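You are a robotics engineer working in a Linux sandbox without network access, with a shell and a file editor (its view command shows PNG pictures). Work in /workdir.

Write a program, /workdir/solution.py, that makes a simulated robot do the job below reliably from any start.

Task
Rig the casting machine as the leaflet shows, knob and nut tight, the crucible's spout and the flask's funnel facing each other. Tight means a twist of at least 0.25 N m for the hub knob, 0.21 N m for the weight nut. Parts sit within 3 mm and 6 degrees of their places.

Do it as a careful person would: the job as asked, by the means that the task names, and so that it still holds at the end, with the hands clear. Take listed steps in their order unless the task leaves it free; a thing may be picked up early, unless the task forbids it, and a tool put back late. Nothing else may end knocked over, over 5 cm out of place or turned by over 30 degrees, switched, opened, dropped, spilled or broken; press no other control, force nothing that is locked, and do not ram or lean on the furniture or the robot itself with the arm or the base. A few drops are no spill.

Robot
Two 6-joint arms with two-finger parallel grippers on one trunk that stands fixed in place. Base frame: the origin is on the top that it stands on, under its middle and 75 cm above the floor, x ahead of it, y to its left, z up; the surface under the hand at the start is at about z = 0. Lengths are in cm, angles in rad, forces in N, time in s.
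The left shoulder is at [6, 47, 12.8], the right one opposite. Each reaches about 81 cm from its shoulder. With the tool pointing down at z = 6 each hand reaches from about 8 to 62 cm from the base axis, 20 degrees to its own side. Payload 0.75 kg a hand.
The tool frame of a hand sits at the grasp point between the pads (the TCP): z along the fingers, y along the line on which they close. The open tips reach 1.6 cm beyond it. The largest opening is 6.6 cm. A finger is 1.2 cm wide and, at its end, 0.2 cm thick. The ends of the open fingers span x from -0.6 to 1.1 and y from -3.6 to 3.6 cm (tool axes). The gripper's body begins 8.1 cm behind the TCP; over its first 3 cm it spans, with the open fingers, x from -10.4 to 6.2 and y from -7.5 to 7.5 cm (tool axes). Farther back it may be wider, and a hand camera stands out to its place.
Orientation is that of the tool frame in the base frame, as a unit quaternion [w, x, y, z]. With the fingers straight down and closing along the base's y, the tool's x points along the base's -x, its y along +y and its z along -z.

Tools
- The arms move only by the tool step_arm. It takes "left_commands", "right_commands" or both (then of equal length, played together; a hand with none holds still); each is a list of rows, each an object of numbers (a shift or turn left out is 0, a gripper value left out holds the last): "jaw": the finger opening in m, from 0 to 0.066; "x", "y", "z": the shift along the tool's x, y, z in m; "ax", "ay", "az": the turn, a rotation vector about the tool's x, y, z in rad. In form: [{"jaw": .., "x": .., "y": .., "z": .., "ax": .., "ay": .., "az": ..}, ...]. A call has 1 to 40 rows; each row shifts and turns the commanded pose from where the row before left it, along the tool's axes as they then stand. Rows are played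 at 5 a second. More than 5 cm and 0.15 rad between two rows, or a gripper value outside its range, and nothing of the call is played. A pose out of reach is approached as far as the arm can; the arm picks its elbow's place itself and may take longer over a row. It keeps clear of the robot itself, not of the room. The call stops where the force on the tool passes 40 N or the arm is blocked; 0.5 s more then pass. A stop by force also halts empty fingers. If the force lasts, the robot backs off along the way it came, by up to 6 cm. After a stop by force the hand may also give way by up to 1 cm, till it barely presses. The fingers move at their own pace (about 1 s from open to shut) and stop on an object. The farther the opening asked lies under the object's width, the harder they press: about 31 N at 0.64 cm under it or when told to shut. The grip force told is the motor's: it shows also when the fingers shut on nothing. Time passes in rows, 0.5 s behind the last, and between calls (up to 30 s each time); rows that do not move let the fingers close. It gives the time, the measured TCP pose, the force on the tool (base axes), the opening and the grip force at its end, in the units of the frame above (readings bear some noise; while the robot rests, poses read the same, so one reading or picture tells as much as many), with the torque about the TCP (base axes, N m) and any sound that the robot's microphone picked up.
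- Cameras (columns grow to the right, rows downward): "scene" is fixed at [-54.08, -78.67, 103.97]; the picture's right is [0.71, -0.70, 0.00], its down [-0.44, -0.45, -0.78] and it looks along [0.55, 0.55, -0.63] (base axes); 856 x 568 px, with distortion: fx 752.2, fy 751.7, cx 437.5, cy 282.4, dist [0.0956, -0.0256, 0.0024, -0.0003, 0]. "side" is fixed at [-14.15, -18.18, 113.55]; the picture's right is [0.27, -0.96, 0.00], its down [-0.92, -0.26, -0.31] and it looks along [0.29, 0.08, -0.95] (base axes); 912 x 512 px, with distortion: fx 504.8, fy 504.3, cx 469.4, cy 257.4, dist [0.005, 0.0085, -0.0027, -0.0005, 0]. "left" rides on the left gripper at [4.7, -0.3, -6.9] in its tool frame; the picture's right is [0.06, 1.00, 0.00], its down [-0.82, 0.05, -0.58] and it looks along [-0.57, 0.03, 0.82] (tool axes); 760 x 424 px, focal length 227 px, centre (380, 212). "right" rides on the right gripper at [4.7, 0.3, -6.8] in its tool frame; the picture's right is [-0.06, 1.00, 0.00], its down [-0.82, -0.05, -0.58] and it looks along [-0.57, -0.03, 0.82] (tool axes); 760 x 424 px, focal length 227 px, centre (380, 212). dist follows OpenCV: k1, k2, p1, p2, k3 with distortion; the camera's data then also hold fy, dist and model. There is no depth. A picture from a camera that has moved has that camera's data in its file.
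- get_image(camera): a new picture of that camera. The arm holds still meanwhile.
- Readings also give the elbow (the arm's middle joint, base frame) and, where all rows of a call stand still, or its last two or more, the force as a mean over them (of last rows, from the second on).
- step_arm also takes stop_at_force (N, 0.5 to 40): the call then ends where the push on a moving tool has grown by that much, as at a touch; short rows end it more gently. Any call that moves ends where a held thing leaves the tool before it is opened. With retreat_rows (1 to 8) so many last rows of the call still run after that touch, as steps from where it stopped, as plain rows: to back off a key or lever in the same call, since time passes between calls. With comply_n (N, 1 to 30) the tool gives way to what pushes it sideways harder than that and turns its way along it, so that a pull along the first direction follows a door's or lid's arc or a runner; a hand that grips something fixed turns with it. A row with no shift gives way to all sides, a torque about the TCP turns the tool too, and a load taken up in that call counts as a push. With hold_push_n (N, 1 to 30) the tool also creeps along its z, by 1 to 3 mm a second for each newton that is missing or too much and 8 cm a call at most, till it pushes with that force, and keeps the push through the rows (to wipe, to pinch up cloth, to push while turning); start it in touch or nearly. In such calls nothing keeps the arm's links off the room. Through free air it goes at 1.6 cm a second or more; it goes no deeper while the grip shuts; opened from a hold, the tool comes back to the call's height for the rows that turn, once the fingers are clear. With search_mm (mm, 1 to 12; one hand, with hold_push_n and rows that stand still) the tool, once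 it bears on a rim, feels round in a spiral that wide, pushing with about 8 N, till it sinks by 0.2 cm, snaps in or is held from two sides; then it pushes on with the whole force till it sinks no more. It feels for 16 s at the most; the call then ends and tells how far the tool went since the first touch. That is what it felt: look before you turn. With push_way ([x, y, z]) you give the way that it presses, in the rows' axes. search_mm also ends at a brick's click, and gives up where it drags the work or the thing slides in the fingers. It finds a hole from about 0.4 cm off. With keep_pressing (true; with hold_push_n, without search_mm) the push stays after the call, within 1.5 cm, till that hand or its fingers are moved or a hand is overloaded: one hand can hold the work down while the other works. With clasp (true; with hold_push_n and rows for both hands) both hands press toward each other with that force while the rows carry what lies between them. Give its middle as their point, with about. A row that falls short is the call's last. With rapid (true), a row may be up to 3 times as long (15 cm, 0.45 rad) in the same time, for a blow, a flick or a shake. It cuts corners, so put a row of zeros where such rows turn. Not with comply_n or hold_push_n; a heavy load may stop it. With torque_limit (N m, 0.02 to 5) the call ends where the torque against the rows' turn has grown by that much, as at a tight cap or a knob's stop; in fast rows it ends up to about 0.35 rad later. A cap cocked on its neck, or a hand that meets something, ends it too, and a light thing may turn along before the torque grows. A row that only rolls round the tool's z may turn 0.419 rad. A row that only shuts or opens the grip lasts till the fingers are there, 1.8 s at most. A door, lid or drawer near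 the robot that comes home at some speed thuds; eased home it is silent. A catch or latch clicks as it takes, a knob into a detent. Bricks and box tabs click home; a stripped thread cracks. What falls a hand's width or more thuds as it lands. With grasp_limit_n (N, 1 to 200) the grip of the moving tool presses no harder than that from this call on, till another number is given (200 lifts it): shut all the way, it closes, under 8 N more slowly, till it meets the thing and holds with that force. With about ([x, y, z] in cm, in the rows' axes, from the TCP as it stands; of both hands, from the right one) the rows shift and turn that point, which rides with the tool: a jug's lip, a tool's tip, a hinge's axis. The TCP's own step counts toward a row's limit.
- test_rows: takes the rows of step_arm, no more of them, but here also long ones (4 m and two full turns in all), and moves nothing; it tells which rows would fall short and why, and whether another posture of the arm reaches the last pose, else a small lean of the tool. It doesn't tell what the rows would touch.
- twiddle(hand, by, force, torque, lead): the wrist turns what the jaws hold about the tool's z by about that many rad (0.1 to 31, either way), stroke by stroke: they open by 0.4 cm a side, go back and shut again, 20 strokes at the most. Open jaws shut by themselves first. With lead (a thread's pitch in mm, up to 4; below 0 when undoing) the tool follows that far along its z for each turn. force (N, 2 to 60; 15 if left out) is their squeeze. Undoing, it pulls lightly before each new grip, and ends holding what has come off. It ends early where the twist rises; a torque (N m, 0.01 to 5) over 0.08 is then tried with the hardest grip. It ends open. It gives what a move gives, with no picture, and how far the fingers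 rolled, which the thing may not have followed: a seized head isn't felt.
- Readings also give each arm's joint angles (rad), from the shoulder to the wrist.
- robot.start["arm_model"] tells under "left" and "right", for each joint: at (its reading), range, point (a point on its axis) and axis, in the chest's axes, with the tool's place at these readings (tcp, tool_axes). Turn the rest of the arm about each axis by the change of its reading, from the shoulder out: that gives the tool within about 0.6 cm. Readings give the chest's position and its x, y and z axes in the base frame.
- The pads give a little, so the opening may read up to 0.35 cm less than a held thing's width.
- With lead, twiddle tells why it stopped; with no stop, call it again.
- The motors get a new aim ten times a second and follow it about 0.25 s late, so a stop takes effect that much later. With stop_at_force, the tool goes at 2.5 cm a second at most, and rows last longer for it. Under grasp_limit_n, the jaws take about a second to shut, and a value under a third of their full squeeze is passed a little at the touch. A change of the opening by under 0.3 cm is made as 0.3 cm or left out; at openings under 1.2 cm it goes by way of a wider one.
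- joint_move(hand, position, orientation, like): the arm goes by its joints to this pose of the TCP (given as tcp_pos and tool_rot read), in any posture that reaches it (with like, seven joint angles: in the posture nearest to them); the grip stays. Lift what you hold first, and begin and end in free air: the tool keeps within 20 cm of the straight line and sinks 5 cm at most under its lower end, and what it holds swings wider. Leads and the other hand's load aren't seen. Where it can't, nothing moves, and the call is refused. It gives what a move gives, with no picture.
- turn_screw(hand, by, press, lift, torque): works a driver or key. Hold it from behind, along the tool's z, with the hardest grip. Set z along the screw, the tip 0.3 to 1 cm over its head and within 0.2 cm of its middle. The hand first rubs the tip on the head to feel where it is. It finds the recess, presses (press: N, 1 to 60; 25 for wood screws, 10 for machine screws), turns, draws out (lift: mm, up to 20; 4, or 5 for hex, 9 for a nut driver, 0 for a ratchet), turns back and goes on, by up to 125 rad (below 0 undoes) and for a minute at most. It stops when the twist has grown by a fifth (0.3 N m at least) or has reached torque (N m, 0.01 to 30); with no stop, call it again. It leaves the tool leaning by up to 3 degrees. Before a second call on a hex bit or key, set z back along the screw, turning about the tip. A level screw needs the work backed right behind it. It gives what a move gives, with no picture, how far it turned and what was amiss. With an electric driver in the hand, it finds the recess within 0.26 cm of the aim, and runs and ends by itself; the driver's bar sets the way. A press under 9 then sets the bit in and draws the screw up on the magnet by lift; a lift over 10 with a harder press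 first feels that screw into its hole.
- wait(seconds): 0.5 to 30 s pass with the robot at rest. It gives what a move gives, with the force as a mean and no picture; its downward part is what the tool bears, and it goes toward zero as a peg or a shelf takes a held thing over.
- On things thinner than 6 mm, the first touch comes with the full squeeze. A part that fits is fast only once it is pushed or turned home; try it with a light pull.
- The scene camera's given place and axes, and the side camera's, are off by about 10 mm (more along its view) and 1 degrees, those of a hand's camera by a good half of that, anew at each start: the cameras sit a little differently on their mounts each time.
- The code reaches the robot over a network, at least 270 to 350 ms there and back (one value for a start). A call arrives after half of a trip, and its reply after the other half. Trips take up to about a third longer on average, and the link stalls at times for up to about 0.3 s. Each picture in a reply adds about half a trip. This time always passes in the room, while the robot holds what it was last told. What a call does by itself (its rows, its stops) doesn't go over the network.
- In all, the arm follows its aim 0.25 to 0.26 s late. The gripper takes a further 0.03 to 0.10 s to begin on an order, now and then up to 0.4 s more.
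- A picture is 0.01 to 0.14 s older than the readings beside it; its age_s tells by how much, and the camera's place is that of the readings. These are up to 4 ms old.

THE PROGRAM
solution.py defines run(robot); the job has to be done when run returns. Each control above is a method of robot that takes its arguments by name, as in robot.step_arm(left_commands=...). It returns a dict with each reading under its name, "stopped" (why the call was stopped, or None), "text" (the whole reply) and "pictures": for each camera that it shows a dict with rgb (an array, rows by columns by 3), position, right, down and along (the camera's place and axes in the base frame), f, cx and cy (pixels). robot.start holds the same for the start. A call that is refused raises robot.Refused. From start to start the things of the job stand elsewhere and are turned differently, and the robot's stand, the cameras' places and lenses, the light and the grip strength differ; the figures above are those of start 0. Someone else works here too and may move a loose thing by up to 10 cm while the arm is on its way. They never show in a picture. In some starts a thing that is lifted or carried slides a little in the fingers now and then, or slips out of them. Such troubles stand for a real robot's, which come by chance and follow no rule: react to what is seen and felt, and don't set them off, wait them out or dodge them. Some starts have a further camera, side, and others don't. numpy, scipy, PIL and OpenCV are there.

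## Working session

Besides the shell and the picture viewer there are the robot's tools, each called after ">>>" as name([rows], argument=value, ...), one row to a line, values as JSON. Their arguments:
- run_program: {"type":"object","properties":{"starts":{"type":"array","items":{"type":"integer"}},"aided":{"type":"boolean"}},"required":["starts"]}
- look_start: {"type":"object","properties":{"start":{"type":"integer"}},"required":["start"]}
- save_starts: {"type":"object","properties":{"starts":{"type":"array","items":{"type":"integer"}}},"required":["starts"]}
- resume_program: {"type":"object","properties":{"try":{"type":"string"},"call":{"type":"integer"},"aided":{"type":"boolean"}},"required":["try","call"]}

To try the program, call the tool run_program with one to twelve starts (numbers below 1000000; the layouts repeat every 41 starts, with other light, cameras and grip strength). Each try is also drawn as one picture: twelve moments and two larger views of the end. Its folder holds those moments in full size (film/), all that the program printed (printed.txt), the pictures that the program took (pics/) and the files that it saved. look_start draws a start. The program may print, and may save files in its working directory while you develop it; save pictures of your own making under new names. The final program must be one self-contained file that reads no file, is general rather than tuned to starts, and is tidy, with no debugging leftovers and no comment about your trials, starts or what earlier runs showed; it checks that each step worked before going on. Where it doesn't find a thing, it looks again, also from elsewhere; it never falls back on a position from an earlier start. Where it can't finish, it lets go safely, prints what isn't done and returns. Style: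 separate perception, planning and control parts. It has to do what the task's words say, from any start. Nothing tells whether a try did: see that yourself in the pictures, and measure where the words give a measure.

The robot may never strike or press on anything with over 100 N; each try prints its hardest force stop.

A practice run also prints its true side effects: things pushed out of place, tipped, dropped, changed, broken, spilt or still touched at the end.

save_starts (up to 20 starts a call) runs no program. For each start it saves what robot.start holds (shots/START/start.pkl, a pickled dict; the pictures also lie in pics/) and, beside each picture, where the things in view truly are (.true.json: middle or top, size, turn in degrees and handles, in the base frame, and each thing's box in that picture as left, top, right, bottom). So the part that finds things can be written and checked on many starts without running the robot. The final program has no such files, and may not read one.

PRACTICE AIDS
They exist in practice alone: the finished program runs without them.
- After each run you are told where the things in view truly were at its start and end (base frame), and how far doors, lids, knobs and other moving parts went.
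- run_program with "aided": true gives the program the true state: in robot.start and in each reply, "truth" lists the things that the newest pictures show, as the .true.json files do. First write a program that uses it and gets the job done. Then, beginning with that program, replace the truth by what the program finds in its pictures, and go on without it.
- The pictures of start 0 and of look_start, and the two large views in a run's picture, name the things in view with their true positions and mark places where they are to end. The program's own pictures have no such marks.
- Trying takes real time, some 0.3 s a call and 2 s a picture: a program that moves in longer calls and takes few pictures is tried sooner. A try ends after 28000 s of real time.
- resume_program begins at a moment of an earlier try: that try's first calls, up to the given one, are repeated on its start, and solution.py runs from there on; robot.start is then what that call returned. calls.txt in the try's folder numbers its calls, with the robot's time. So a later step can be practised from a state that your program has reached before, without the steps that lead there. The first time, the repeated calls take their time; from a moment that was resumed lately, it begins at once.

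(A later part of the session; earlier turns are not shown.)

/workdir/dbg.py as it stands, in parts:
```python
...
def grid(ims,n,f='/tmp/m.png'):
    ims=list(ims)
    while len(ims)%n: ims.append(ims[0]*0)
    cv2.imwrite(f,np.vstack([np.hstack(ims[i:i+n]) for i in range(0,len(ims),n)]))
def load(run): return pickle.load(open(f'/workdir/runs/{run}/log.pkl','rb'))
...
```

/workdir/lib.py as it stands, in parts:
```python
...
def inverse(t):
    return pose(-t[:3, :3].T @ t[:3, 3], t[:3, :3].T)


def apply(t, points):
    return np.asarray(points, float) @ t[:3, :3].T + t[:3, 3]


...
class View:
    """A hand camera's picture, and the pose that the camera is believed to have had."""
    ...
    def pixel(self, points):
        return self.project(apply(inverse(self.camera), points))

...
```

```bash
cd /workdir && cat src/a_head.py src/b_shape.py src/d_view.py
```

```text
"""Rigs the centrifugal casting machine as its leaflet shows.

Lengths are in cm, angles in rad unless a name says otherwise; a pose is a 4 x 4 matrix.
"""
import cv2
import numpy as np
from scipy.spatial import ConvexHull
from scipy.spatial.transform import Rotation

cv2.setNumThreads(1)


# ======================================================================================
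# Geometry
# ======================================================================================

X, Y, Z = np.eye(3)
FINGERS_DOWN = np.diag([-1.0, 1.0, -1.0])


def unit(v):
    v = np.asarray(v, float)
    return v / np.maximum(np.linalg.norm(v, axis=-1, keepdims=True), 1e-12)


def wrap(angle):
    return (angle + np.pi) % (2 * np.pi) - np.pi


def turn(rotvec):
    return cv2.Rodrigues(np.asarray(rotvec, float))[0]


def rotvec_of(matrix):
    return Rotation.from_matrix(matrix[:3, :3]).as_rotvec()


def pose(position=(0, 0, 0), rotation=None):
    out = np.eye(4)
    out[:3, 3] = position
    if rotation is not None:
        out[:3, :3] = rotation
    return out


def inverse(t):
    return pose(-t[:3, :3].T @ t[:3, 3], t[:3, :3].T)


def apply(t, points):
    return np.asarray(points, float) @ t[:3, :3].T + t[:3, 3]


def shifted(t, shift):
    return pose(t[:3, 3] + shift, t[:3, :3])


def swing(a, b):
    """The least rotation that takes direction a to direction b, as a rotation vector."""
    axis = np.cross(unit(a), unit(b))
    angle = np.arctan2(np.linalg.norm(axis), unit(a) @ unit(b))
    if np.linalg.norm(axis) < 1e-9:
        axis = np.cross(a, X if abs(unit(a)[0]) < 0.9 else Y)
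    return unit(axis) * angle


def angle_between(a, b):
    return float(np.linalg.norm(swing(a, b)))


def heading(v):
    return float(np.arctan2(v[1], v[0]))


def tool_pose(position, yaw, lean=(0, 0, 0)):
    """Fingers down, turned by yaw about the vertical and then leaned by a rotation vector."""
    return pose(position, turn(lean) @ turn(yaw * Z) @ FINGERS_DOWN)


def yaw_and_lean(tool):
    lean = swing(-Z, tool[:3, 2])
    return heading(turn(-lean) @ -tool[:3, 0]), lean


class Shape:
    """A rigid body: convex solids with hollows, and the edges that a camera may see of it."""

    SIDES = 24

    def __init__(self, spacing=0.1):
        self.spacing = spacing
        self.solids, self.cones = [], []
        self.points, self.tangents = np.zeros((0, 3)), np.zeros((0, 3))

    def line(self, a, b):
        a, b = np.array(a, float), np.array(b, float)
        count = max(2, int(round(np.linalg.norm(b - a) / self.spacing)))
        self.add_edge(a + np.outer((np.arange(count) + 0.5) / count, b - a), np.tile(unit(b - a), (count, 1)))

    def loop(self, corners):
        for a, b in zip(corners, np.roll(corners, -1, axis=0)):
            self.line(a, b)

    def circle(self, radius, z, frame=np.eye(4)):
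        count = max(16, int(2 * np.pi * radius / self.spacing))
        a = np.arange(count) * 2 * np.pi / count
        self.add_edge(apply(frame, np.c_[radius * np.cos(a), radius * np.sin(a), np.full(count, z)]),
                      np.c_[-np.sin(a), np.cos(a), np.zeros(count)] @ frame[:3, :3].T)

    def add_edge(self, points, tangents):
        self.points, self.tangents = np.vstack([self.points, points]), np.vstack([self.tangents, tangents])

    def turned(self, profile, frame=np.eye(4), outer=False):
        """The corners of a polyhedron that stands for a turned profile of (radius, z)."""
        a = np.arange(self.SIDES) * 2 * np.pi / self.SIDES
        grow = 1 / np.cos(np.pi / self.SIDES) if outer else 1
        return apply(frame, np.vstack([np.c_[grow * r * np.cos(a), grow * r * np.sin(a), np.full(a.size, z)]
                                       for r, z in profile]))

    def lathe(self, profile, frame=np.eye(4), rims=(), limbs=(), hollows=()):
        """A turned solid; rims and limbs number the profile's corners and sides that show as edges."""
        self.solid(self.turned(profile, frame), hollows)
        for i in rims:
            self.circle(*profile[i], frame)
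        self.cones += [(frame, profile[i], profile[i + 1]) for i in limbs]

    def bore(self, radius, z0, z1, frame=np.eye(4)):
        return self.turned([(radius, z0 - 0.01), (radius, z1 + 0.01)], frame, outer=True)

    def block(self, low, high, hollows=()):
        """A box; gives its bottom corners and its top corners."""
        foot = np.array([[low[0], low[1]], [high[0], low[1]], [high[0], high[1]], [low[0], high[1]]], float)
        bottom, top = np.c_[foot, np.full(4, low[2])], np.c_[foot, np.full(4, high[2])]
        self.solid(np.vstack([bottom, top]), hollows)
        return bottom, top

    def solid(self, corners, hollows=()):
        middle = (corners.min(axis=0) + corners.max(axis=0)) / 2
        radius = np.linalg.norm(corners - middle, axis=1).max()
        self.solids.append((middle, radius, self.faces(corners), [self.faces(h) for h in hollows]))

    @staticmethod
    def faces(corners):
        return np.unique(ConvexHull(corners).equations.round(5), axis=0).astype(np.float32)

    def edges(self, eye):
        """Points on the edges and on the limbs as seen from eye, with their directions."""
        points, tangents = [self.points], [self.tangents]
        for frame, (r0, z0), (r1, z1) in self.cones:
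            e = apply(inverse(frame), eye)
            ratio = (r0 + (r1 - r0) * (e[2] - z0) / (z1 - z0)) / max(np.hypot(e[0], e[1]), 1e-6)
            if abs(ratio) < 1:
                count = max(2, int(abs(z1 - z0) / self.spacing))
                for a in heading(e) + np.array([-1, 1]) * np.arccos(ratio):
                    p, q = apply(frame, [[r * np.cos(a), r * np.sin(a), z] for r, z in ((r0, z0), (r1, z1))])
                    points.append(p + np.outer((np.arange(count) + 0.5) / count, q - p))
                    tangents.append(np.tile(unit(q - p), (count, 1)))
        return np.vstack(points), np.vstack(tangents)

    def hides(self, eye, points, least=0.04):
        """Which of the points this body hides from eye (all in the body's own frame)."""
        rays = (points - eye).astype(np.float32)
        length = np.linalg.norm(rays, axis=1)
        hidden = np.zeros(len(points), bool)
        for middle, radius, faces, hollows in self.solids:
            to = middle - eye
            along = np.clip(rays @ to / length, 0, length)
            near = np.flatnonzero(~hidden & (to @ to - 2 * along * (rays @ to) / length + along ** 2 < radius ** 2))
            if near.size:
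                enter, leave = self.span(faces, eye, rays[near], 0.0, 1.0)
                inside = np.maximum(leave - enter, 0)
                for hollow in hollows:
                    a, b = self.span(hollow, eye, rays[near], enter, leave)
                    inside -= np.maximum(b - a, 0)
                hidden[near] = inside * length[near] > least
        return hidden

    @staticmethod
    def span(faces, eye, rays, enter, leave):
        rate = rays @ faces[:, :3].T
        rate[np.abs(rate) < 1e-9] = 1e-9
        at = -(faces[:, :3] @ eye.astype(np.float32) + faces[:, 3]) / rate
        return (np.maximum(np.where(rate < 0, at, -np.inf).max(axis=1), enter),
                np.minimum(np.where(rate > 0, at, np.inf).min(axis=1), leave))


# ======================================================================================
# Perception
# ======================================================================================

class View:
    """A hand camera's picture, and the pose that the camera is believed to have had."""

    def __init__(self, picture, camera=None):
        self.rgb = np.ascontiguousarray(picture["rgb"])
        self.f, self.centre = picture["f"], np.array([picture["cx"], picture["cy"]]) - 0.5
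        axes = np.column_stack([picture["right"], picture["down"], picture["along"]])
        self.camera = pose(picture["position"], Rotation.from_matrix(axes).as_matrix()) if camera is None else camera
        self.size = np.array(self.rgb.shape[1::-1])
        self.tone = np.log(cv2.GaussianBlur(self.rgb.astype(np.float32), (0, 0), 0.6) + 12)
        self.blockers = []

    def project(self, local):
        return self.centre + self.f * local[..., :2] / np.maximum(local[..., 2:], 1e-3)

    def pixel(self, points):
        return self.project(apply(inverse(self.camera), points))

    def inside(self, pixels, margin=2):
        return np.all((pixels >= margin) & (pixels <= self.size - 1 - margin), axis=-1)

    def rays(self, pixels):
        pixels = np.asarray(pixels, float)
        local = np.concatenate([(pixels - self.centre) / self.f, np.ones(pixels.shape[:-1] + (1,))], axis=-1)
        return local @ self.camera[:3, :3].T

    def on_level(self, pixels, z):
        rays = self.rays(pixels)
        return self.camera[:3, 3] + rays * (z - self.camera[2, 3]) / np.minimum(rays[..., 2:], -1e-3)

    def sample(self, image, pixels):
        pixels = pixels.astype(np.float32)
        return cv2.remap(image, pixels[..., 0], pixels[..., 1], cv2.INTER_LINEAR, borderMode=cv2.BORDER_REPLICATE)

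    def hidden(self, points, others=(), least=0.04):
        """Which points (base frame) lie behind the fingers or one of the other (shape, pose)."""
        hidden = np.zeros(len(points), bool)
        for shape, where in list(self.blockers) + list(others):
            back = inverse(where)
            open_ = np.flatnonzero(~hidden)
            hidden[open_] = shape.hides(apply(back, self.camera[:3, 3]), apply(back, points[open_]), least)
        return hidden

    def outline(self, shape, where, others=(), pitch=2.0):
        """The visible edge points of a body and their directions, in its own frame, about pitch pixels apart."""
        local = inverse(self.camera) @ where
        points, tangents = shape.edges(inverse(local)[:3, 3])
        seen = apply(local, points)
        pixels = self.project(seen)
        stride = np.linalg.norm(self.project(seen + shape.spacing * tangents @ local[:3, :3].T) - pixels, axis=1)
        count = np.floor(np.cumsum(np.minimum(stride / pitch, 1)))
        keep = (np.diff(count, prepend=-1) > 0) & (seen[:, 2] > 1) & self.inside(pixels)
        points, tangents = points[keep], tangents[keep]
        keep = ~self.hidden(apply(where, points), [(shape, where)] + list(others))
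        return points[keep], tangents[keep]

    def normals(self, local, points, tangents):
        """Pixels of edge points and the edges' normals there, for a body at local in the camera's frame."""
        seen = apply(local, points)
        pixels = self.project(seen)
        along = unit(self.project(seen + 0.01 * tangents @ local[:3, :3].T) - pixels)
        return pixels, np.c_[-along[:, 1], along[:, 0]]

    def crossings(self, pixels, normals, reach, count=3):
        """The strongest edges along each normal: their offsets in pixels and their strengths."""
        offsets = np.arange(-reach - 1.5, reach + 1.6, 0.5)
        line = pixels[:, None] + offsets[None, :, None] * normals[:, None]
        side = np.c_[normals[:, 1], -normals[:, 0]][:, None]
        tone = sum(self.sample(self.tone, line + s * side) for s in (-1, 0, 1)) / 3
        change = tone[:, 2:] - tone[:, :-2]
        grey = change.mean(axis=2)
        slope = np.sqrt(grey ** 2 + 3 * ((change - grey[..., None]) ** 2).sum(axis=2))
        before, at, after = slope[:, :-2], slope[:, 1:-1], slope[:, 2:]
        strength = np.where((at >= before) & (at > after), at, 0)
        place = offsets[2:-2] + 0.25 * (before - after) / np.minimum(before - 2 * at + after, -1e-6)
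        best = np.argsort(-strength, axis=1)[:, :count]
        return np.take_along_axis(place, best, 1), np.take_along_axis(strength, best, 1)


class Fit:
    """A body's pose as found in a picture.

    support is the share of its visible outline that lies on an edge, count the number of outline
    points, and spread the covariance of (shift, turn about the body's origin) in the base frame's axes.
    """

    def __init__(self, where, support=0.0, count=0, spread=np.eye(6)):
        self.pose, self.support, self.count, self.spread = where, support, count, spread

    def doubt(self, point=(0, 0, 0)):
        """The standard error of a point of the body, across the vertical."""
        lever = self.pose[:3, :3] @ np.asarray(point, float)
        jacobian = np.c_[np.eye(3), np.cross(np.eye(3), lever).T]
        return float(np.sqrt(np.trace((jacobian @ self.spread @ jacobian.T)[:2, :2])))


def nudged(where, change):
    return pose(where[:3, 3] + change[:3], turn(change[3:]) @ where[:3, :3])


def difference(a, b):
    return np.r_[a[:3, 3] - b[:3, 3], rotvec_of(a[:3, :3] @ b[:3, :3].T)]


def edge_terms(view, where, points, normals, pixels, offsets, strengths, width):
    """Residuals, weights and Jacobian of outline points against their likeliest edges."""
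    turned = points @ where[:3, :3].T
    seen = apply(inverse(view.camera), turned + where[:3, 3])
    moved = np.sum((view.project(seen) - pixels) * normals, axis=1)
    gaps = offsets - moved[:, None]
    merit = strengths ** 2 / (strengths ** 2 + 0.06 ** 2) / (1 + (gaps / width) ** 2) ** 2
    merit *= np.sqrt(strengths / (strengths.max(axis=1, keepdims=True) + 1e-6))
    pick = np.argmax(merit, axis=1)[:, None]
    gradient = view.f / seen[:, 2:] * np.c_[normals, -np.sum(normals * seen[:, :2], axis=1) / seen[:, 2]]
    gradient = gradient @ view.camera[:3, :3].T
    return (np.take_along_axis(gaps, pick, 1)[:, 0], np.take_along_axis(merit, pick, 1)[:, 0],
            np.c_[gradient, np.cross(turned, gradient)])


def fit_edges(view, shape, guess, sigma, others=(), reaches=(6, 3, 2), prior=None):
    """Refines a body's pose until its outline lies on the picture's edges.

    sigma holds the standard errors of the prior pose (the guess, if none is given): three shifts, three turns.
    """
    where, prior = guess, guess if prior is None else prior
    pull = np.diag(1 / np.asarray(sigma, float) ** 2) if np.ndim(sigma) == 1 else np.linalg.inv(sigma)
    for reach in reaches:
        points, tangents = view.outline(shape, where, others)
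        if len(points) < 12:
            return Fit(guess)
        pixels, normals = view.normals(inverse(view.camera) @ where, points, tangents)
        offsets, strengths = view.crossings(pixels, normals, reach)
        for width in np.geomspace(reach * 0.8, max(0.3 * reach, 0.7), 5):
            gaps, weights, jacobian = edge_terms(view, where, points, normals, pixels, offsets, strengths, width)
            weighted = jacobian.T * (weights / width ** 2)
            information = weighted @ jacobian + pull
            where = nudged(where, np.linalg.solve(information, weighted @ gaps + pull @ difference(prior, where)))
    gaps, weights, _ = edge_terms(view, where, points, normals, pixels, offsets, strengths, 1.2)
    return Fit(where, float(weights.mean()), len(points), np.linalg.inv(information))


def slide_search(view, shape, guess, reach, others=()):
    """Slides a body across the picture by up to reach pixels, to where its outline meets the most edges."""
    points, tangents = view.outline(shape, guess, others, pitch=3.0)
    if len(points) < 12:
        return guess, 0.0
    thin = slice(None, None, len(points) // 250 + 1)
    local = inverse(view.camera) @ guess
    pixels, normals = view.normals(local, points[thin], tangents[thin])
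    depth = apply(local, points[thin])[:, 2]
    steps = np.arange(-reach, reach + 0.1, 1.5)
    shifts = np.stack(np.meshgrid(steps, steps), axis=-1).reshape(-1, 2)
    at = pixels[:, None] + shifts[None] * (np.median(depth) / depth)[:, None, None]
    change = view.sample(view.tone, at + 1.2 * normals[:, None]) - view.sample(view.tone, at - 1.2 * normals[:, None])
    grey = change.mean(axis=2)
    power = grey ** 2 + 3 * ((change - grey[..., None]) ** 2).sum(axis=2)
    score = (power / (power + 0.2 ** 2)).mean(axis=0)
    best = np.argmax(score)
    return shifted(guess, view.camera[:3, :2] @ shifts[best] * np.median(depth) / view.f), float(score[best])
```

```bash
cd /workdir && cat src/k_kinematics.py src/p_arm.py x_log.py x2.py dbg.py dims.py multifit.py t3.py build.py
```

```text
class Kinematics:
    """One arm's chain of six turning joints, from the model that the robot gives."""

    JOINTS = [0, 1, 3, 4, 5, 6]
    STRETCH = 59.6
    FOLD = 17.0
    ROLL = np.radians(168)

    def __init__(self, start, side):
        model = start["arm_model"][side]
        chest = pose(start["chest position"], np.array(start["chest axes"]).T)
        self.rest = np.array(model["at"])[self.JOINTS]
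        self.points = apply(chest, np.array(model["point"])[self.JOINTS])
        self.axes = unit(np.array(model["axis"])[self.JOINTS] @ chest[:3, :3].T)
        self.tool = chest @ pose(model["tcp"], Rotation.from_matrix(np.array(model["tool_axes"]).T).as_matrix())
        self.shoulder = self.points[1]
        self.hand_length = np.linalg.norm(self.points[4] - self.tool[:3, 3])

    def forward(self, q):
        """The tool's pose and the Jacobian at joint angles q."""
        t = np.eye(4)
        axes, points = [], []
        for axis, point, change in zip(self.axes, self.points, q - self.rest):
            axes.append(t[:3, :3] @ axis)
            points.append(apply(t, point))
            r = turn(axis * change)
            t = t @ pose(point - r @ point, r)
        t = t @ self.tool
        return t, np.vstack([np.cross(axes, t[:3, 3] - np.array(points)).T, np.array(axes).T])

    def solve(self, goal, q):
        """Joint angles for a tool pose, starting from the nearby posture q."""
        q = np.array(q, float)
        for _ in range(25):
            t, jacobian = self.forward(q)
            error = np.r_[goal[:3, 3] - t[:3, 3], rotvec_of(goal[:3, :3] @ t[:3, :3].T)]
            if np.abs(error).max() < 1e-5:
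                break
            q += np.clip(np.linalg.solve(jacobian.T @ jacobian + 1e-6 * np.eye(6), jacobian.T @ error), -0.2, 0.2)
        return q

    def wrist(self, tool):
        return tool[:3, 3] - self.hand_length * tool[:3, 2]

    def stretch(self, tool):
        return float(np.linalg.norm(self.wrist(tool) - self.shoulder))

    def bearing(self, tool):
        return heading(self.wrist(tool) - self.shoulder)

    def roll(self, tool):
        """How far the tool is turned from the arm's own plane."""
        return wrap(yaw_and_lean(tool)[0] - self.bearing(tool))

    def reaches(self, tool, margin=0.0):
        out = np.linalg.norm((self.wrist(tool) - self.shoulder)[:2])
        return (self.stretch(tool) <= self.STRETCH - margin and out >= self.FOLD + margin
                and abs(self.roll(tool)) <= self.ROLL - 0.05 * margin)

    def path(self, start, goal, step, step_angle):
        """Poses along the straight line, with the wrist rolling the way that its range allows."""
        lean0, lean1 = yaw_and_lean(start)[1], yaw_and_lean(goal)[1]
        roll0, roll1 = self.roll(start), self.roll(goal)
        swept = abs(roll1 - roll0 + wrap(self.bearing(goal) - self.bearing(start))) + np.linalg.norm(lean1 - lean0)
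        count = int(max(1, np.ceil(np.linalg.norm(goal[:3, 3] - start[:3, 3]) / step), np.ceil(swept / step_angle)))
        poses = []
        for s in np.arange(1, count + 1) / count:
            position, lean = (1 - s) * start[:3, 3] + s * goal[:3, 3], (1 - s) * lean0 + s * lean1
            bearing = self.bearing(tool_pose(position, 0, lean))
            poses.append(tool_pose(position, bearing + (1 - s) * roll0 + s * roll1, lean))
        return poses


# ======================================================================================
# Control
# ======================================================================================

class Blocked(Exception):
    """A move could not be made, or was stopped."""


class Arm:
    """Moves one arm, making up for the sag and the friction of its soft joints.

    Each joint trails its aim by an amount that depends on the way it last moved, so the
    aim is led by that amount.
    """

    OPEN = 6.6

    def __init__(self, robot, side):
        self.robot, self.side = robot, side
        self.kin = Kinematics(robot.start, side)
        self.friction = np.ones(6)
        self.read(robot.start)
        self.aim = self.q + np.mean(self.lag(self.q), axis=0)

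    def read(self, reply):
        self.reply = reply
        w, x, y, z = reply[self.side + "_tool_rot"]
        self.q = np.array(reply[self.side + "_joint angles"])[Kinematics.JOINTS]
        self.tool = self.kin.forward(self.q)[0]
        self.gap = reply[self.side + "_finger_gap"]
        self.grip = reply[self.side + "_finger_force"]
        self.force = np.array(reply[self.side + "_contact_force"])
        self.torque = np.array(reply[self.side + "_ft_torque"])

    def lag(self, q):
        """How far each joint's aim leads its angle while it turns backward, and forward."""
        load = np.clip(q[1] + 0.15, -0.3, 0.6)
        sag = np.array([0, -13 - 11 * load, -7, 0, -3, 0]) * 1e-3
        half = np.array([5.2, 7.5 + 9 * load, 7.8, 2.2, 2.0, 6.0]) * 1e-3 * self.friction
        return sag - half, sag + half

    def rows_along(self, poses):
        """Rows that lead the joints through the poses, the last aim, and the joints' last ways."""
        q, lead = self.q, self.aim - self.q
        before = self.kin.forward(self.aim)[0]
        rows, aims = [], []
        for t in poses:
            following = self.kin.solve(t, q)
            way = np.sign(following - q) * (np.abs(following - q) > 3e-4 / len(poses))
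            low, high = self.lag(following)
            lead = np.where(way > 0, high, np.where(way < 0, low, np.clip(lead, low, high)))
            q = following
            after = self.kin.forward(q + lead)[0]
            rows.append(self.row(inverse(before) @ after))
            aims.append(q + lead)
            before = after
        return rows, aims, way, q

    @staticmethod
    def row(step):
        return dict(zip(("x", "y", "z", "ax", "ay", "az"), map(float, np.r_[step[:3, 3] / 100, rotvec_of(step)])))

    def play(self, rows, **options):
        """Plays rows as they are; tells whether all of them were played."""
        self.read(self.robot.step_arm(**{self.side + "_commands": rows}, **options))
        whole = not self.reply["stopped"] and "out of reach" not in self.reply["text"]
        if not whole:
            self.aim = self.q.copy()
        return whole

    def follow(self, poses, gap=None, rest=0, free=True, **options):
        """Leads the tool through poses; tells whether it got through."""
        for first in range(0, len(poses), 36):
            rows, aims, way, goal = self.rows_along(poses[first:first + 36])
            if gap is not None:
                rows[0]["jaw"] = float(gap) / 100
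            before = self.q
            if not self.play(rows + [{"x": 0.0}] * rest, **options):
                return False
            self.aim = aims[-1]
            if free:
                low, high = self.lag(self.q)
                moved = way * (self.q - before) > 1e-3 if len(rows) < 3 else way != 0
                lead = np.clip(self.aim - self.q, low, high)
                self.aim = self.q + np.where(moved, np.where(way > 0, high, low), lead)
        return True

    def move(self, goal, step=3.0, **options):
        """Moves the tool along a straight line, at step cm a row."""
        if not self.kin.reaches(goal, -0.4):
            raise Blocked("the %s arm does not reach" % self.side)
        if not self.follow(self.kin.path(self.tool, goal, step, 0.105), **options):
            raise Blocked("the %s arm was held up" % self.side)
import pickle
np.set_printoptions(precision=2,suppress=True,linewidth=170)
LOG=[]
def shot(A,tag=''):
    r=A.robot.get_image(camera=A.side)
    LOG.append(dict(side=A.side,tag=tag,pic=r['pictures'][A.side],r={k:v for k,v in A.reply.items() if k!='pictures'},tool=A.tool,truth=r.get('truth')))
def save(robot): pickle.dump(dict(start=robot.start,log=LOG),open('log.pkl','wb'))
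def err(A,g): return (A.tool[:3,3]-g[:3,3])*10, np.degrees(rotvec_of(A.tool[:3,:3]@g[:3,:3].T))
def run(robot):
    L=Arm(robot,'left'); R=Arm(robot,'right')
    rng=np.random.default_rng(int(robot.start['left_tcp_pos'][0]*100))
    R.move(tool_pose([28,-45,30],0))
    for A,sg in ((L,1),(R,-1)):
        g=tool_pose([35,sg*25,24],0,-Y*0.5)
        A.move(g)
        for gap in (5,3.5,2,0.0,6.6):
            A.move(g,gap=gap,rest=6); shot(A,'gap')
        n=0
        while n<22:
            p=np.array([rng.uniform(16,42),sg*rng.uniform(-8,40),rng.uniform(16,24)])
            g=tool_pose(p,rng.uniform(-np.pi,np.pi),np.r_[rng.normal(size=2)*0.12,0])
            if not A.kin.reaches(g,0.5) or not all(A.kin.reaches(t) for t in A.kin.path(A.tool,g,3,.1)): continue
            try: A.move(g,rest=2); shot(A,'cal')
            except Blocked as e: print(e,A.reply['text'][-400:-150])
            n+=1
        A.move(tool_pose([28,sg*45,30],0))
    save(robot)
from lib import *
import pickle
np.set_printoptions(precision=2,suppress=True,linewidth=170)
def overlay(view,items,scale=3,crop=True,pad=15,size=None,others=()):
    im=cv2.resize(view.rgb[:,:,::-1],None,fx=scale,fy=scale,interpolation=cv2.INTER_CUBIC); allp=[]
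    for k,(s,T) in enumerate(items):
        pts,_=view.outline(s,T,[it for j,it in enumerate(items) if j!=k]+list(others))
        px=view.pixel(apply(T,pts)); allp.append(px)
        for u in px: cv2.circle(im,tuple(np.round(((u+0.5)*scale-0.5)*16).astype(int)),12,[(255,0,255),(0,255,255),(255,255,0),(0,255,0)][k%4],-1,cv2.LINE_AA,4)
    px=np.vstack(allp)
    if crop and len(px):
        lo=np.clip(px.min(0)-pad,0,view.size).astype(int)*scale; hi=np.clip(px.max(0)+pad,0,view.size).astype(int)*scale
        im=im[lo[1]:hi[1],lo[0]:hi[0]]
    im=np.ascontiguousarray(im[::-1,::-1])
    if size:
        k=min(size[0]/im.shape[1],size[1]/im.shape[0]); im=cv2.resize(im,None,fx=k,fy=k,interpolation=cv2.INTER_AREA)
        out=np.zeros((size[1],size[0],3),np.uint8); out[:im.shape[0],:im.shape[1]]=im[:size[1],:size[0]]; im=out
    return im
def grid(ims,n,f='/tmp/m.png'):
    ims=list(ims)
    while len(ims)%n: ims.append(ims[0]*0)
    cv2.imwrite(f,np.vstack([np.hstack(ims[i:i+n]) for i in range(0,len(ims),n)]))
def load(run): return pickle.load(open(f'/workdir/runs/{run}/log.pkl','rb'))
def Rz(d): return turn(np.radians(d)*Z)
# parametric models for dimension fitting (offline tool)
from lib import *
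P0=dict(
 fl_r=8.0,fl_h=0.6,fl_c=0.1,dome_r0=5.6,dome_r1=5.3,dome_z1=4.3,dome_r2=4.9,dome_z2=5.1,dome_r3=4.2,dome_z3=5.4,hub_r=3.3,hub_z=6.6,hub_c=0.1,
 sp_r=0.5,sp_z=10.2,sp_c=0.1,pin_x=-2.4,pin_r=0.3,pin_z=7.5,so_x=5.1,so_y=-4.0,so_r=1.0,so_z=3.5,so_b=0.5,
 bar_w=2.0,bar_t=1.2,x0=-14.2,x1=17.2,pl_t=0.6,pl_w=2.7,pl_z=7.4,pl_z0=0.0,h_r=0.56,h2_r=0.36,st_x=-11.5,st_r=0.4,st_z=6.9,st_c=0.08,
 p1=5.7,p2=8.4,p3=12.6,p4=15.8,p_r=0.28,p_z=2.0)
def base(p):
    s=Shape(0.2)
    s.lathe([(p['fl_r'],0),(p['fl_r'],p['fl_h']-p['fl_c']),(p['fl_r']-p['fl_c'],p['fl_h'])],rims=(0,1))
    s.lathe([(p['dome_r0'],p['fl_h']),(p['dome_r1'],p['dome_z1']),(p['dome_r2'],p['dome_z2']),(p['dome_r3'],p['dome_z3'])],limbs=(0,))
    s.lathe([(p['hub_r'],p['dome_z3']),(p['hub_r'],p['hub_z']-p['hub_c']),(p['hub_r']-p['hub_c'],p['hub_z'])],rims=(1,))
    s.lathe([(p['sp_r'],p['hub_z']),(p['sp_r'],p['sp_z']-p['sp_c']),(p['sp_r']-p['sp_c'],p['sp_z'])],rims=(2,),limbs=(0,))
    s.lathe([(p['pin_r'],p['hub_z']),(p['pin_r'],p['pin_z'])],pose([p['pin_x'],0,0]),limbs=(0,),rims=(0,))
    f=pose([p['so_x'],p['so_y'],0])
    s.lathe([(p['so_r'],p['fl_h']),(p['so_r'],p['so_z'])],f,rims=(1,),limbs=(0,))
    s.circle(p['so_b'],p['so_z'],f)
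    return s
def bar(p):
    s=Shape(0.2); t=p['bar_t']; w=p['bar_w']; pin=pose([p['pin_x'],0,0])
    b,top=s.block((p['x0'],-w,0),(p['x1'],w,t),[s.bore(p['h_r'],0,t),s.bore(p['h2_r'],0,t,pin)])
    for i in (0,2,3): s.line(top[i],top[(i+1)%4])
    s.circle(p['h_r'],t); s.circle(p['h2_r'],t,pin)
    b,top=s.block((p['x1'],-p['pl_w'],p['pl_z0']),(p['x1']+p['pl_t'],p['pl_w'],p['pl_z']))
    s.loop(top)
    for i in range(4): s.line(b[i],top[i])
    s.lathe([(p['st_r'],t),(p['st_r'],p['st_z']-p['st_c']),(p['st_r']-p['st_c'],p['st_z'])],pose([p['st_x'],0,0]),rims=(0,2),limbs=(0,))
    for k in ('p1','p2','p3','p4'): s.lathe([(p['p_r'],t),(p['p_r'],p['p_z'])],pose([p[k],0,0]),rims=(0,),limbs=(0,))
    return s
from dbg import *
from scipy.spatial import cKDTree
def multifit(maker,P,free,obs,iters=6,reach=3,psig=0.3,verbose=True,width=0.8):
    """obs: dicts(view,pose,prior,sigma,arg,group,others). views with the same group share a pose change (base frame)."""
    P=dict(P); P0=dict(P)
    groups=sorted({o.get('group',id(o)) for o in obs},key=str); gi={g:i for i,g in enumerate(groups)}
    nP=len(free); N=nP+6*len(groups)
    for it in range(iters):
        H=np.zeros((N,N)); g=np.zeros(N); cache={}; tot=0;cnt=0;ss=0
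        rc=reach if it<iters-2 else 2; wd=max(width,reach*0.6*0.6**it)
        seen=set()
        for o in obs:
            a=o.get('arg')
            if a not in cache:
                mk=(lambda p: maker(p) if a is None else maker(p,a))
                cache[a]=(mk(P),[mk({**P,k:P[k]+0.002}) for k in free])
            S,Ss=cache[a]; v=o['view']; T=o['pose']
            pts,tan=v.outline(S,T,o.get('others',()))
            if len(pts)<12: continue
            px,n=v.normals(inverse(v.camera)@T,pts,tan)
            off,st=v.crossings(px,n,rc)
            gap,w,J=edge_terms(v,T,pts,n,px,off,st,wd)
            eye=(inverse(T)@v.camera)[:3,3]
            JP=np.zeros((len(pts),nP))
            for k,S2 in enumerate(Ss):
                p2,t2=S2.edges(eye); _,i=cKDTree(np.c_[p2,t2*0.1]).query(np.c_[pts,tan*0.1])
                dl=p2[i]-pts; dl-=np.sum(dl*t2[i],1)[:,None]*t2[i]
                dl[np.linalg.norm(dl,axis=1)>0.01]=0
                JP[:,k]=np.sum((dl@T[:3,:3].T)*J[:,:3],1)/0.002
            b=nP+6*gi[o.get('group',id(o))]; idx=np.r_[0:nP,b:b+6]; Jf=np.c_[JP,J]
            H[np.ix_(idx,idx)]+=(Jf.T*w/wd**2)@Jf; g[idx]+=(Jf.T*w/wd**2)@gap
            if b not in seen:
                seen.add(b); pull=1/np.array(o['sigma'],float)**2
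                H[b:b+6,b:b+6]+=np.diag(pull); g[b:b+6]+=pull*difference(o['prior'],T)
            tot+=w.sum();cnt+=len(w);ss+=(w*gap**2).sum(); o['support']=w.mean()
        H[range(nP),range(nP)]+=1/psig**2; g[:nP]+=np.array([P0[k]-P[k] for k in free])/psig**2
        H+=np.eye(N)*1e-6
        x=np.linalg.solve(H,g)
        for k,name in enumerate(free): P[name]+=x[k]
        for o in obs:
            b=nP+6*gi[o.get('group',id(o))]; o['pose']=nudged(o['pose'],x[b:b+6])
    sd=np.sqrt(np.diag(np.linalg.inv(H)))
    if verbose: print('support %.2f rms %.2f'%(tot/cnt,np.sqrt(ss/tot)),' '.join(f'{k}={P[k]:.3f}({sd[i]*1000:.0f})' for i,k in enumerate(free)))
    return P
from multifit import *
def fingers(p,gap):
    s=Shape(0.1)
    for sg in (-1,1):
        g=gap/2+p['g0']
        m=lambda x,y,z:np.array([x,sg*(g+y),z])
        A=m(p['w'],0,1.6);B=m(-p['w'],0,1.6);A2=m(p['w'],p['t'],1.6)
        far=m(-p['wf'],p['yf'],-5.4); near=m(p['wn'],p['yn'],-3.0)
        s.line(A,B); s.line(B,far); s.line(A2,near)
    return s
P=dict(w=0.53,t=0.15,wf=2.15,yf=0.3,wn=1.5,yn=2.3,g0=0.0)
obs=[]
for run in ('009_start28','009_start1','009_start39'):
    d=load(run)
    for side in ('left','right'):
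        es=[e for e in d['log'] if e['side']==side and e['tag']=='gap' and e['r'][side+'_finger_gap']>1]
        mount=inverse(es[0]['tool'])@View(es[0]['pic']).camera
        e=es[-1]; v=View(e['pic'],mount); S=fingers(P,6.6)
        T,sc=slide_search(v,S,np.eye(4),30)
        T=fit_edges(v,S,T,[.5,.5,.5,.01,.01,.01],reaches=(12,8,6,3,2),prior=np.eye(4)).pose
        for e in es: obs.append(dict(view=View(e['pic'],mount),pose=T.copy(),prior=np.eye(4),sigma=[.5,.5,.5,.008,.008,.008],arg=e['r'][side+'_finger_gap'],group=run+side))
P=multifit(fingers,P,list(P),obs,iters=10,reach=6)
for o in obs[3::4]: print(o['group'],difference(o['pose'],np.eye(4))*[1,1,1,57,57,57],o['support'])
grid([overlay(o['view'],[(fingers(P,o['arg']),o['pose'])],size=(600,300)) for o in (obs[3],obs[5],obs[10],obs[23])],2)
import sys,glob
src=''.join(open(f).read() for f in sorted(glob.glob('/workdir/src/*.py')))
open('/workdir/lib.py','w').write(src)
for f in sys.argv[1:]: src+='\n\n'+open(f).read()
open('/workdir/solution.py','w').write(src)
```

View /workdir/start0/pics/000_scene.png

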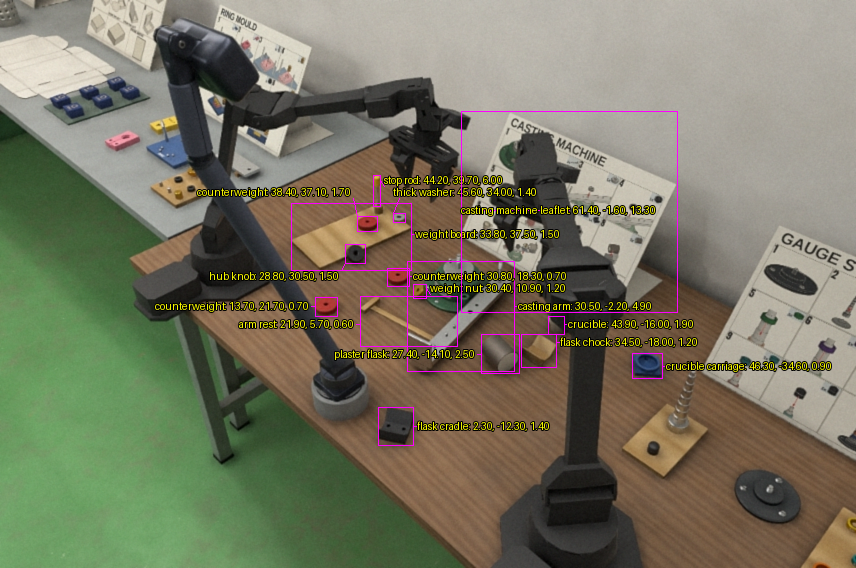

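```bash
cd /workdir && cat > /tmp/a.py <<'E'
from dbg import *
d=load('008_start1')
print([(e['tag'],e['side']) for e in d['log']])
for t in d['start']['truth'] if 'truth' in d['start'] else []: print(t)
ims=[]
for e in d['log']:
    if e['tag'] in('base','armmid','armstud','armplate'):
        ims.append(e['pic']['rgb'][::-1,::-1,::-1])
print(len(ims))
grid(ims[:8:],2)
E
PYTHONPATH=. python3 /tmp/a.py
```

```text
Traceback (most recent call last):
  File "/tmp/a.py", line 1, in <module>
    from dbg import *
  File "/workdir/dbg.py", line 1, in <module>
    from lib import *
  File "/workdir/lib.py", line 5, in <module>
    import cv2
ModuleNotFoundError: No module named 'cv2'
```

```bash
cd /workdir && echo $PYTHONPATH && cat > py <<'E'
#!/bin/bash
PYTHONPATH=$PYTHONPATH:/workdir exec python3 "$@"
E
chmod +x py && ./py /tmp/a.py
```

```text
[('washer', 'left'), ('washer', 'left'), ('washer', 'left'), ('weight', 'left'), ('weight', 'left'), ('knob', 'left'), ('knob', 'left'), ('knob', 'left'), ('knob', 'left'), ('nut', 'left'), ('nut', 'left'), ('nut', 'left'), ('nut', 'left'), ('rod', 'left'), ('rod', 'left'), ('rod', 'left'), ('rod', 'left'), ('cradle', 'right'), ('cradle', 'right'), ('cradle', 'right'), ('flask', 'right'), ('flask', 'right'), ('flask', 'right'), ('flask', 'right'), ('carriage', 'right'), ('carriage', 'right'), ('carriage', 'right'), ('carriage', 'right'), ('crucible', 'right'), ('crucible', 'right'), ('crucible', 'right'), ('crucible', 'right'), ('base', 'right'), ('base', 'right'), ('base', 'right'), ('base', 'right'), ('armmid', 'right'), ('armmid', 'right'), ('armmid', 'right'), ('armmid', 'right'), ('armstud', 'right'), ('armstud', 'right'), ('armstud', 'right'), ('armplate', 'right'), ('armplate', 'right'), ('armplate', 'right'), ('armplate',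 'right')]
{'name': 'casting arm', 'centre': [19.5, -11.1, 4.4], 'size': [32.0, 5.4, 7.4], 'yaw': 63.0, 'tilt': 3, 'foot_top_z': [0.0, 8.8]}
{'name': 'thick washer', 'centre': [26.0, 35.2, 0.4], 'size': [3.0, 3.0, 0.8], 'yaw': -73.0, 'tilt': 0, 'foot_top_z': [0.0, 0.8]}
{'name': 'counterweight', 'centre': [14.5, 22.8, 0.7], 'size': [4.6, 4.6, 1.4], 'yaw': 4.0, 'tilt': 0, 'foot_top_z': [0.0, 1.4]}
{'name': 'counterweight', 'centre': [45.9, 21.1, 1.7], 'size': [4.6, 4.6, 1.4], 'yaw': -7.0, 'tilt': 0, 'foot_top_z': [1.0, 2.4]}
{'name': 'counterweight', 'centre': [24.9, 18.1, 1.7], 'size': [4.6, 4.6, 1.4], 'yaw': 104.0, 'tilt': 0, 'foot_top_z': [1.0, 2.4]}
{'name': 'stop rod', 'centre': [45.5, 27.0, 6.0], 'size': [1.4, 1.4, 10.0], 'yaw': -90.0, 'tilt': 0, 'foot_top_z': [1.0, 11.0]}
{'name': 'flask cradle', 'centre': [23.0, -34.8, 1.4], 'size': [4.8, 5.2, 2.7], 'yaw': -120.0, 'tilt': 0, 'foot_top_z': [0.0, 2.7]}
{'name': 'plaster flask', 'centre': [43.6, -23.1, 2.5], 'size': [5.5, 5.0, 5.0], 'yaw': -138.0, 'tilt': 0, 'foot_top_z': [0.0, 5.0]}
{'name': 'crucible carriage', 'centre': [46.6, -32.4, 0.9], 'size': [4.8, 4.8, 1.8], 'yaw': -70.0, 'tilt': 0, 'foot_top_z': [0.0, 1.8]}
{'name': 'crucible', 'centre': [45.6, -12.6, 1.9], 'size': [6.3, 4.8, 3.7], 'yaw': -52.0, 'tilt': 0, 'foot_top_z': [0.0, 3.7]}
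{'name': 'hub knob', 'centre': [32.4, 34.8, 1.1], 'size': [4.0, 4.0, 2.2], 'yaw': -3.0, 'tilt': 0, 'foot_top_z': [0.0, 2.2]}
{'name': 'weight nut', 'centre': [41.4, 41.0, 0.8], 'size': [3.0, 3.0, 1.6], 'yaw': -110.0, 'tilt': 0, 'foot_top_z': [0.0, 1.6]}
{'name': 'flask chock', 'centre': [34.5, -28.0, 1.2], 'size': [4.4, 5.2, 2.4], 'yaw': -90.0, 'tilt': 0, 'foot_top_z': [0.0, 2.4]}
{'name': 'arm rest', 'centre': [23.1, -11.1, 0.6], 'size': [21.2, 5.0, 1.2], 'yaw': -102.0, 'tilt': 0, 'foot_top_z': [0.0, 1.2]}
{'name': 'weight board', 'centre': [35.5, 23.5, 1.5], 'size': [13.0, 25.0, 3.0], 'yaw': -90.0, 'tilt': 0, 'foot_top_z': [0.0, 3.0]}
{'name': 'casting machine leaflet', 'centre': [61.9, -3.5, 13.3], 'size': [42.0, 19.3, 26.5], 'yaw': -90.0, 'tilt': 0, 'foot_top_z': [0.0, 26.5]}
15
```

View /tmp/m.png

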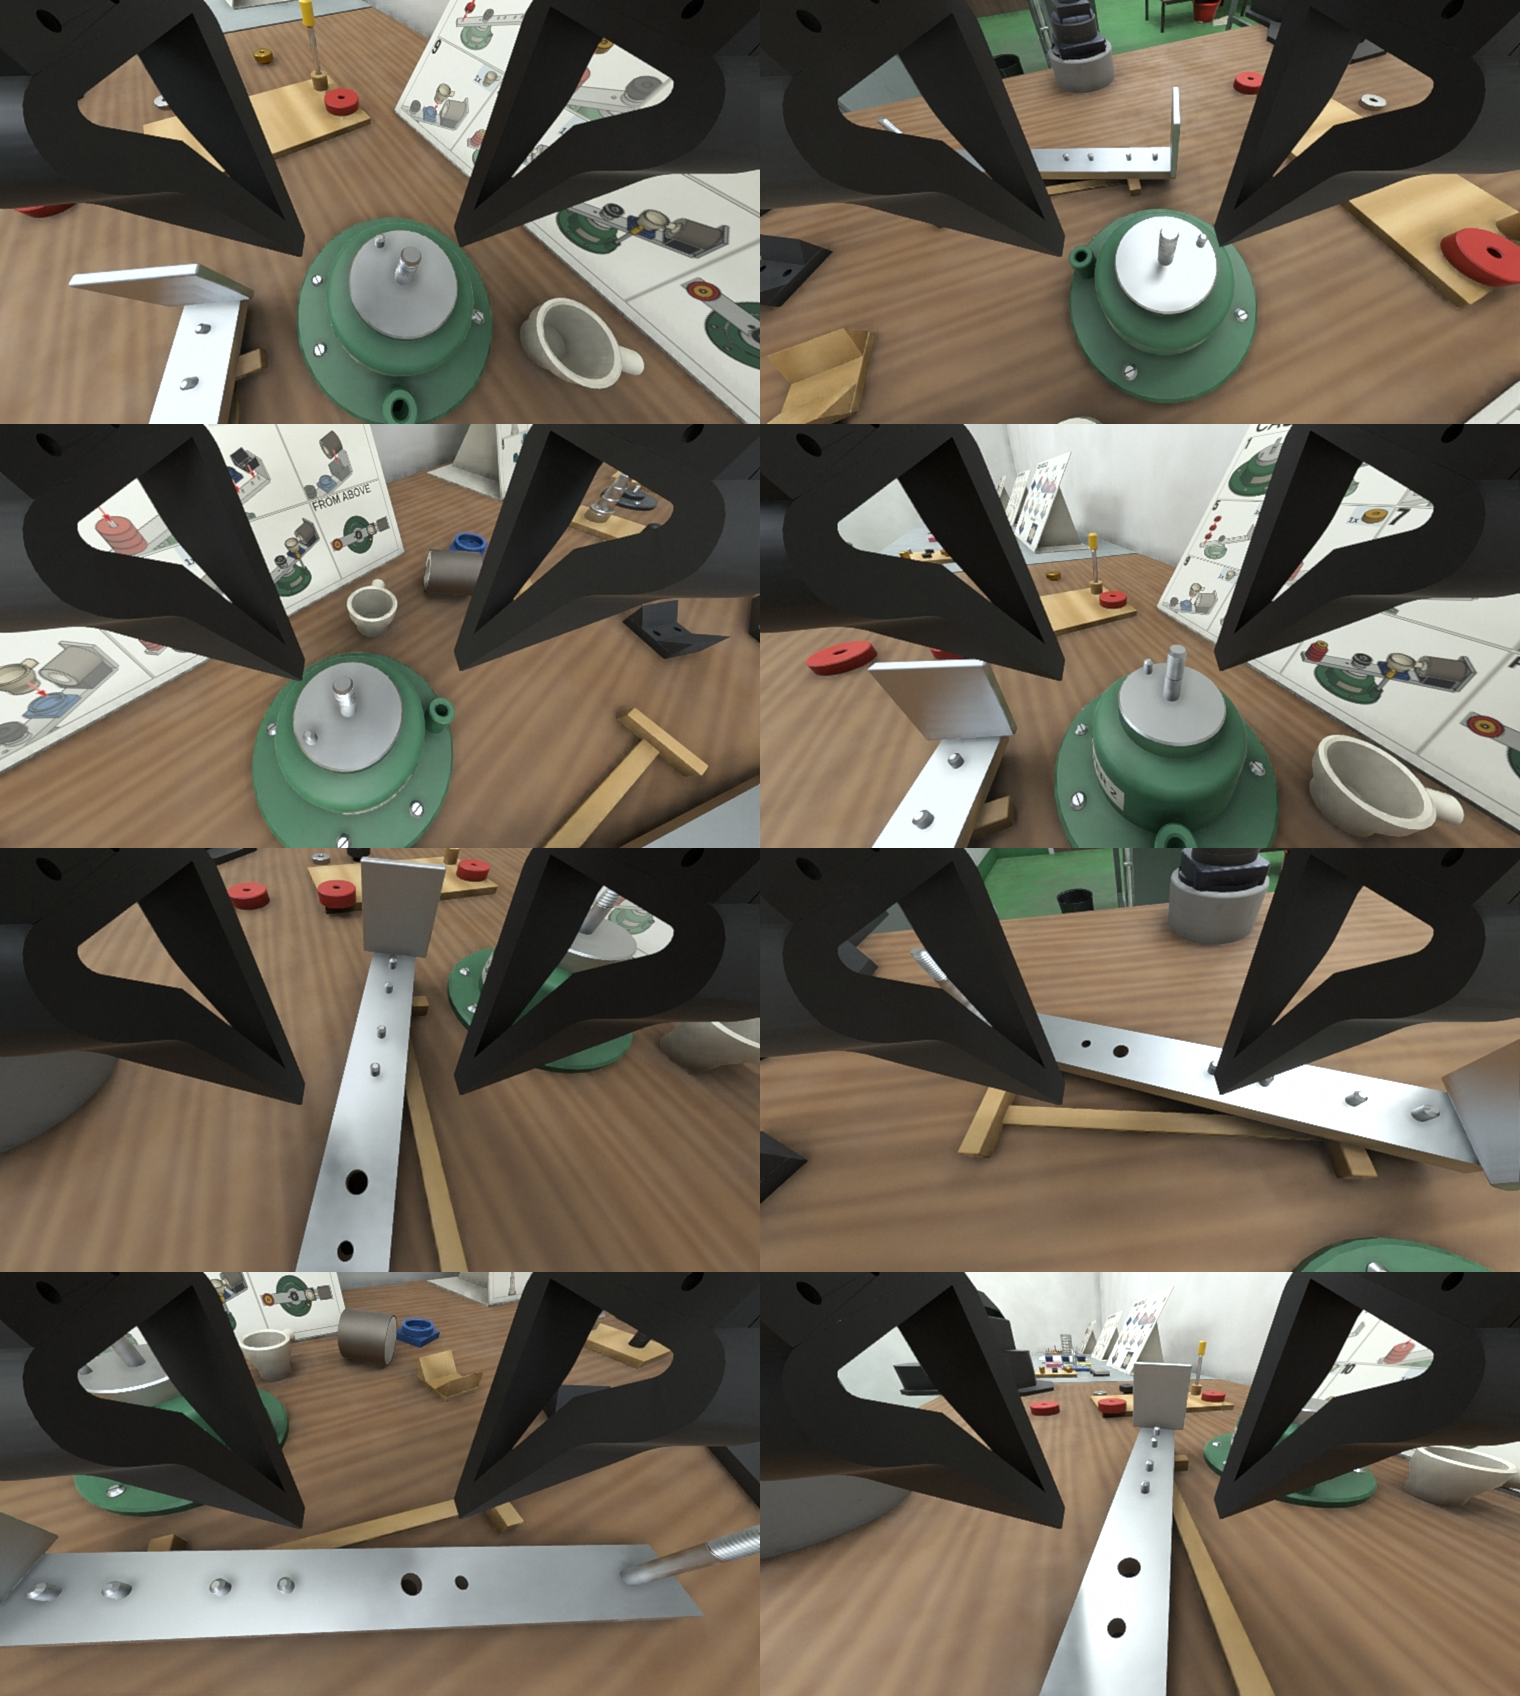

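```bash
cd /workdir && cat > /tmp/a.py <<'E'
from dbg import *
d=load('008_start1')
names=dict(washer='thick washer',weight='counterweight',knob='hub knob',nut='weight nut',rod='stop rod',cradle='flask cradle',flask='plaster flask',carriage='crucible carriage',crucible='crucible')
ims=[]
for e in d['log']:
    if e['tag'] in ('cradle','carriage','crucible','flask','rod'):
        v=View(e['pic'])
        c=[t for t in d['start']['truth'] if t['name']==names[e['tag']]][0]['centre']
        u=v.pixel(np.array(c)); z=apply(inverse(v.camera),c)[2]
        r=int(227*5.2/z)
        im=cv2.copyMakeBorder(v.rgb,200,200,200,200,cv2.BORDER_CONSTANT)[int(u[1])+200-r:int(u[1])+200+r,int(u[0])+200-r:int(u[0])+200+r]
        ims.append(cv2.resize(im[::-1,::-1,::-1],(380,380),interpolation=cv2.INTER_CUBIC))
grid(ims,5)
E
./py /tmp/a.py
```

```text
(no output)
```

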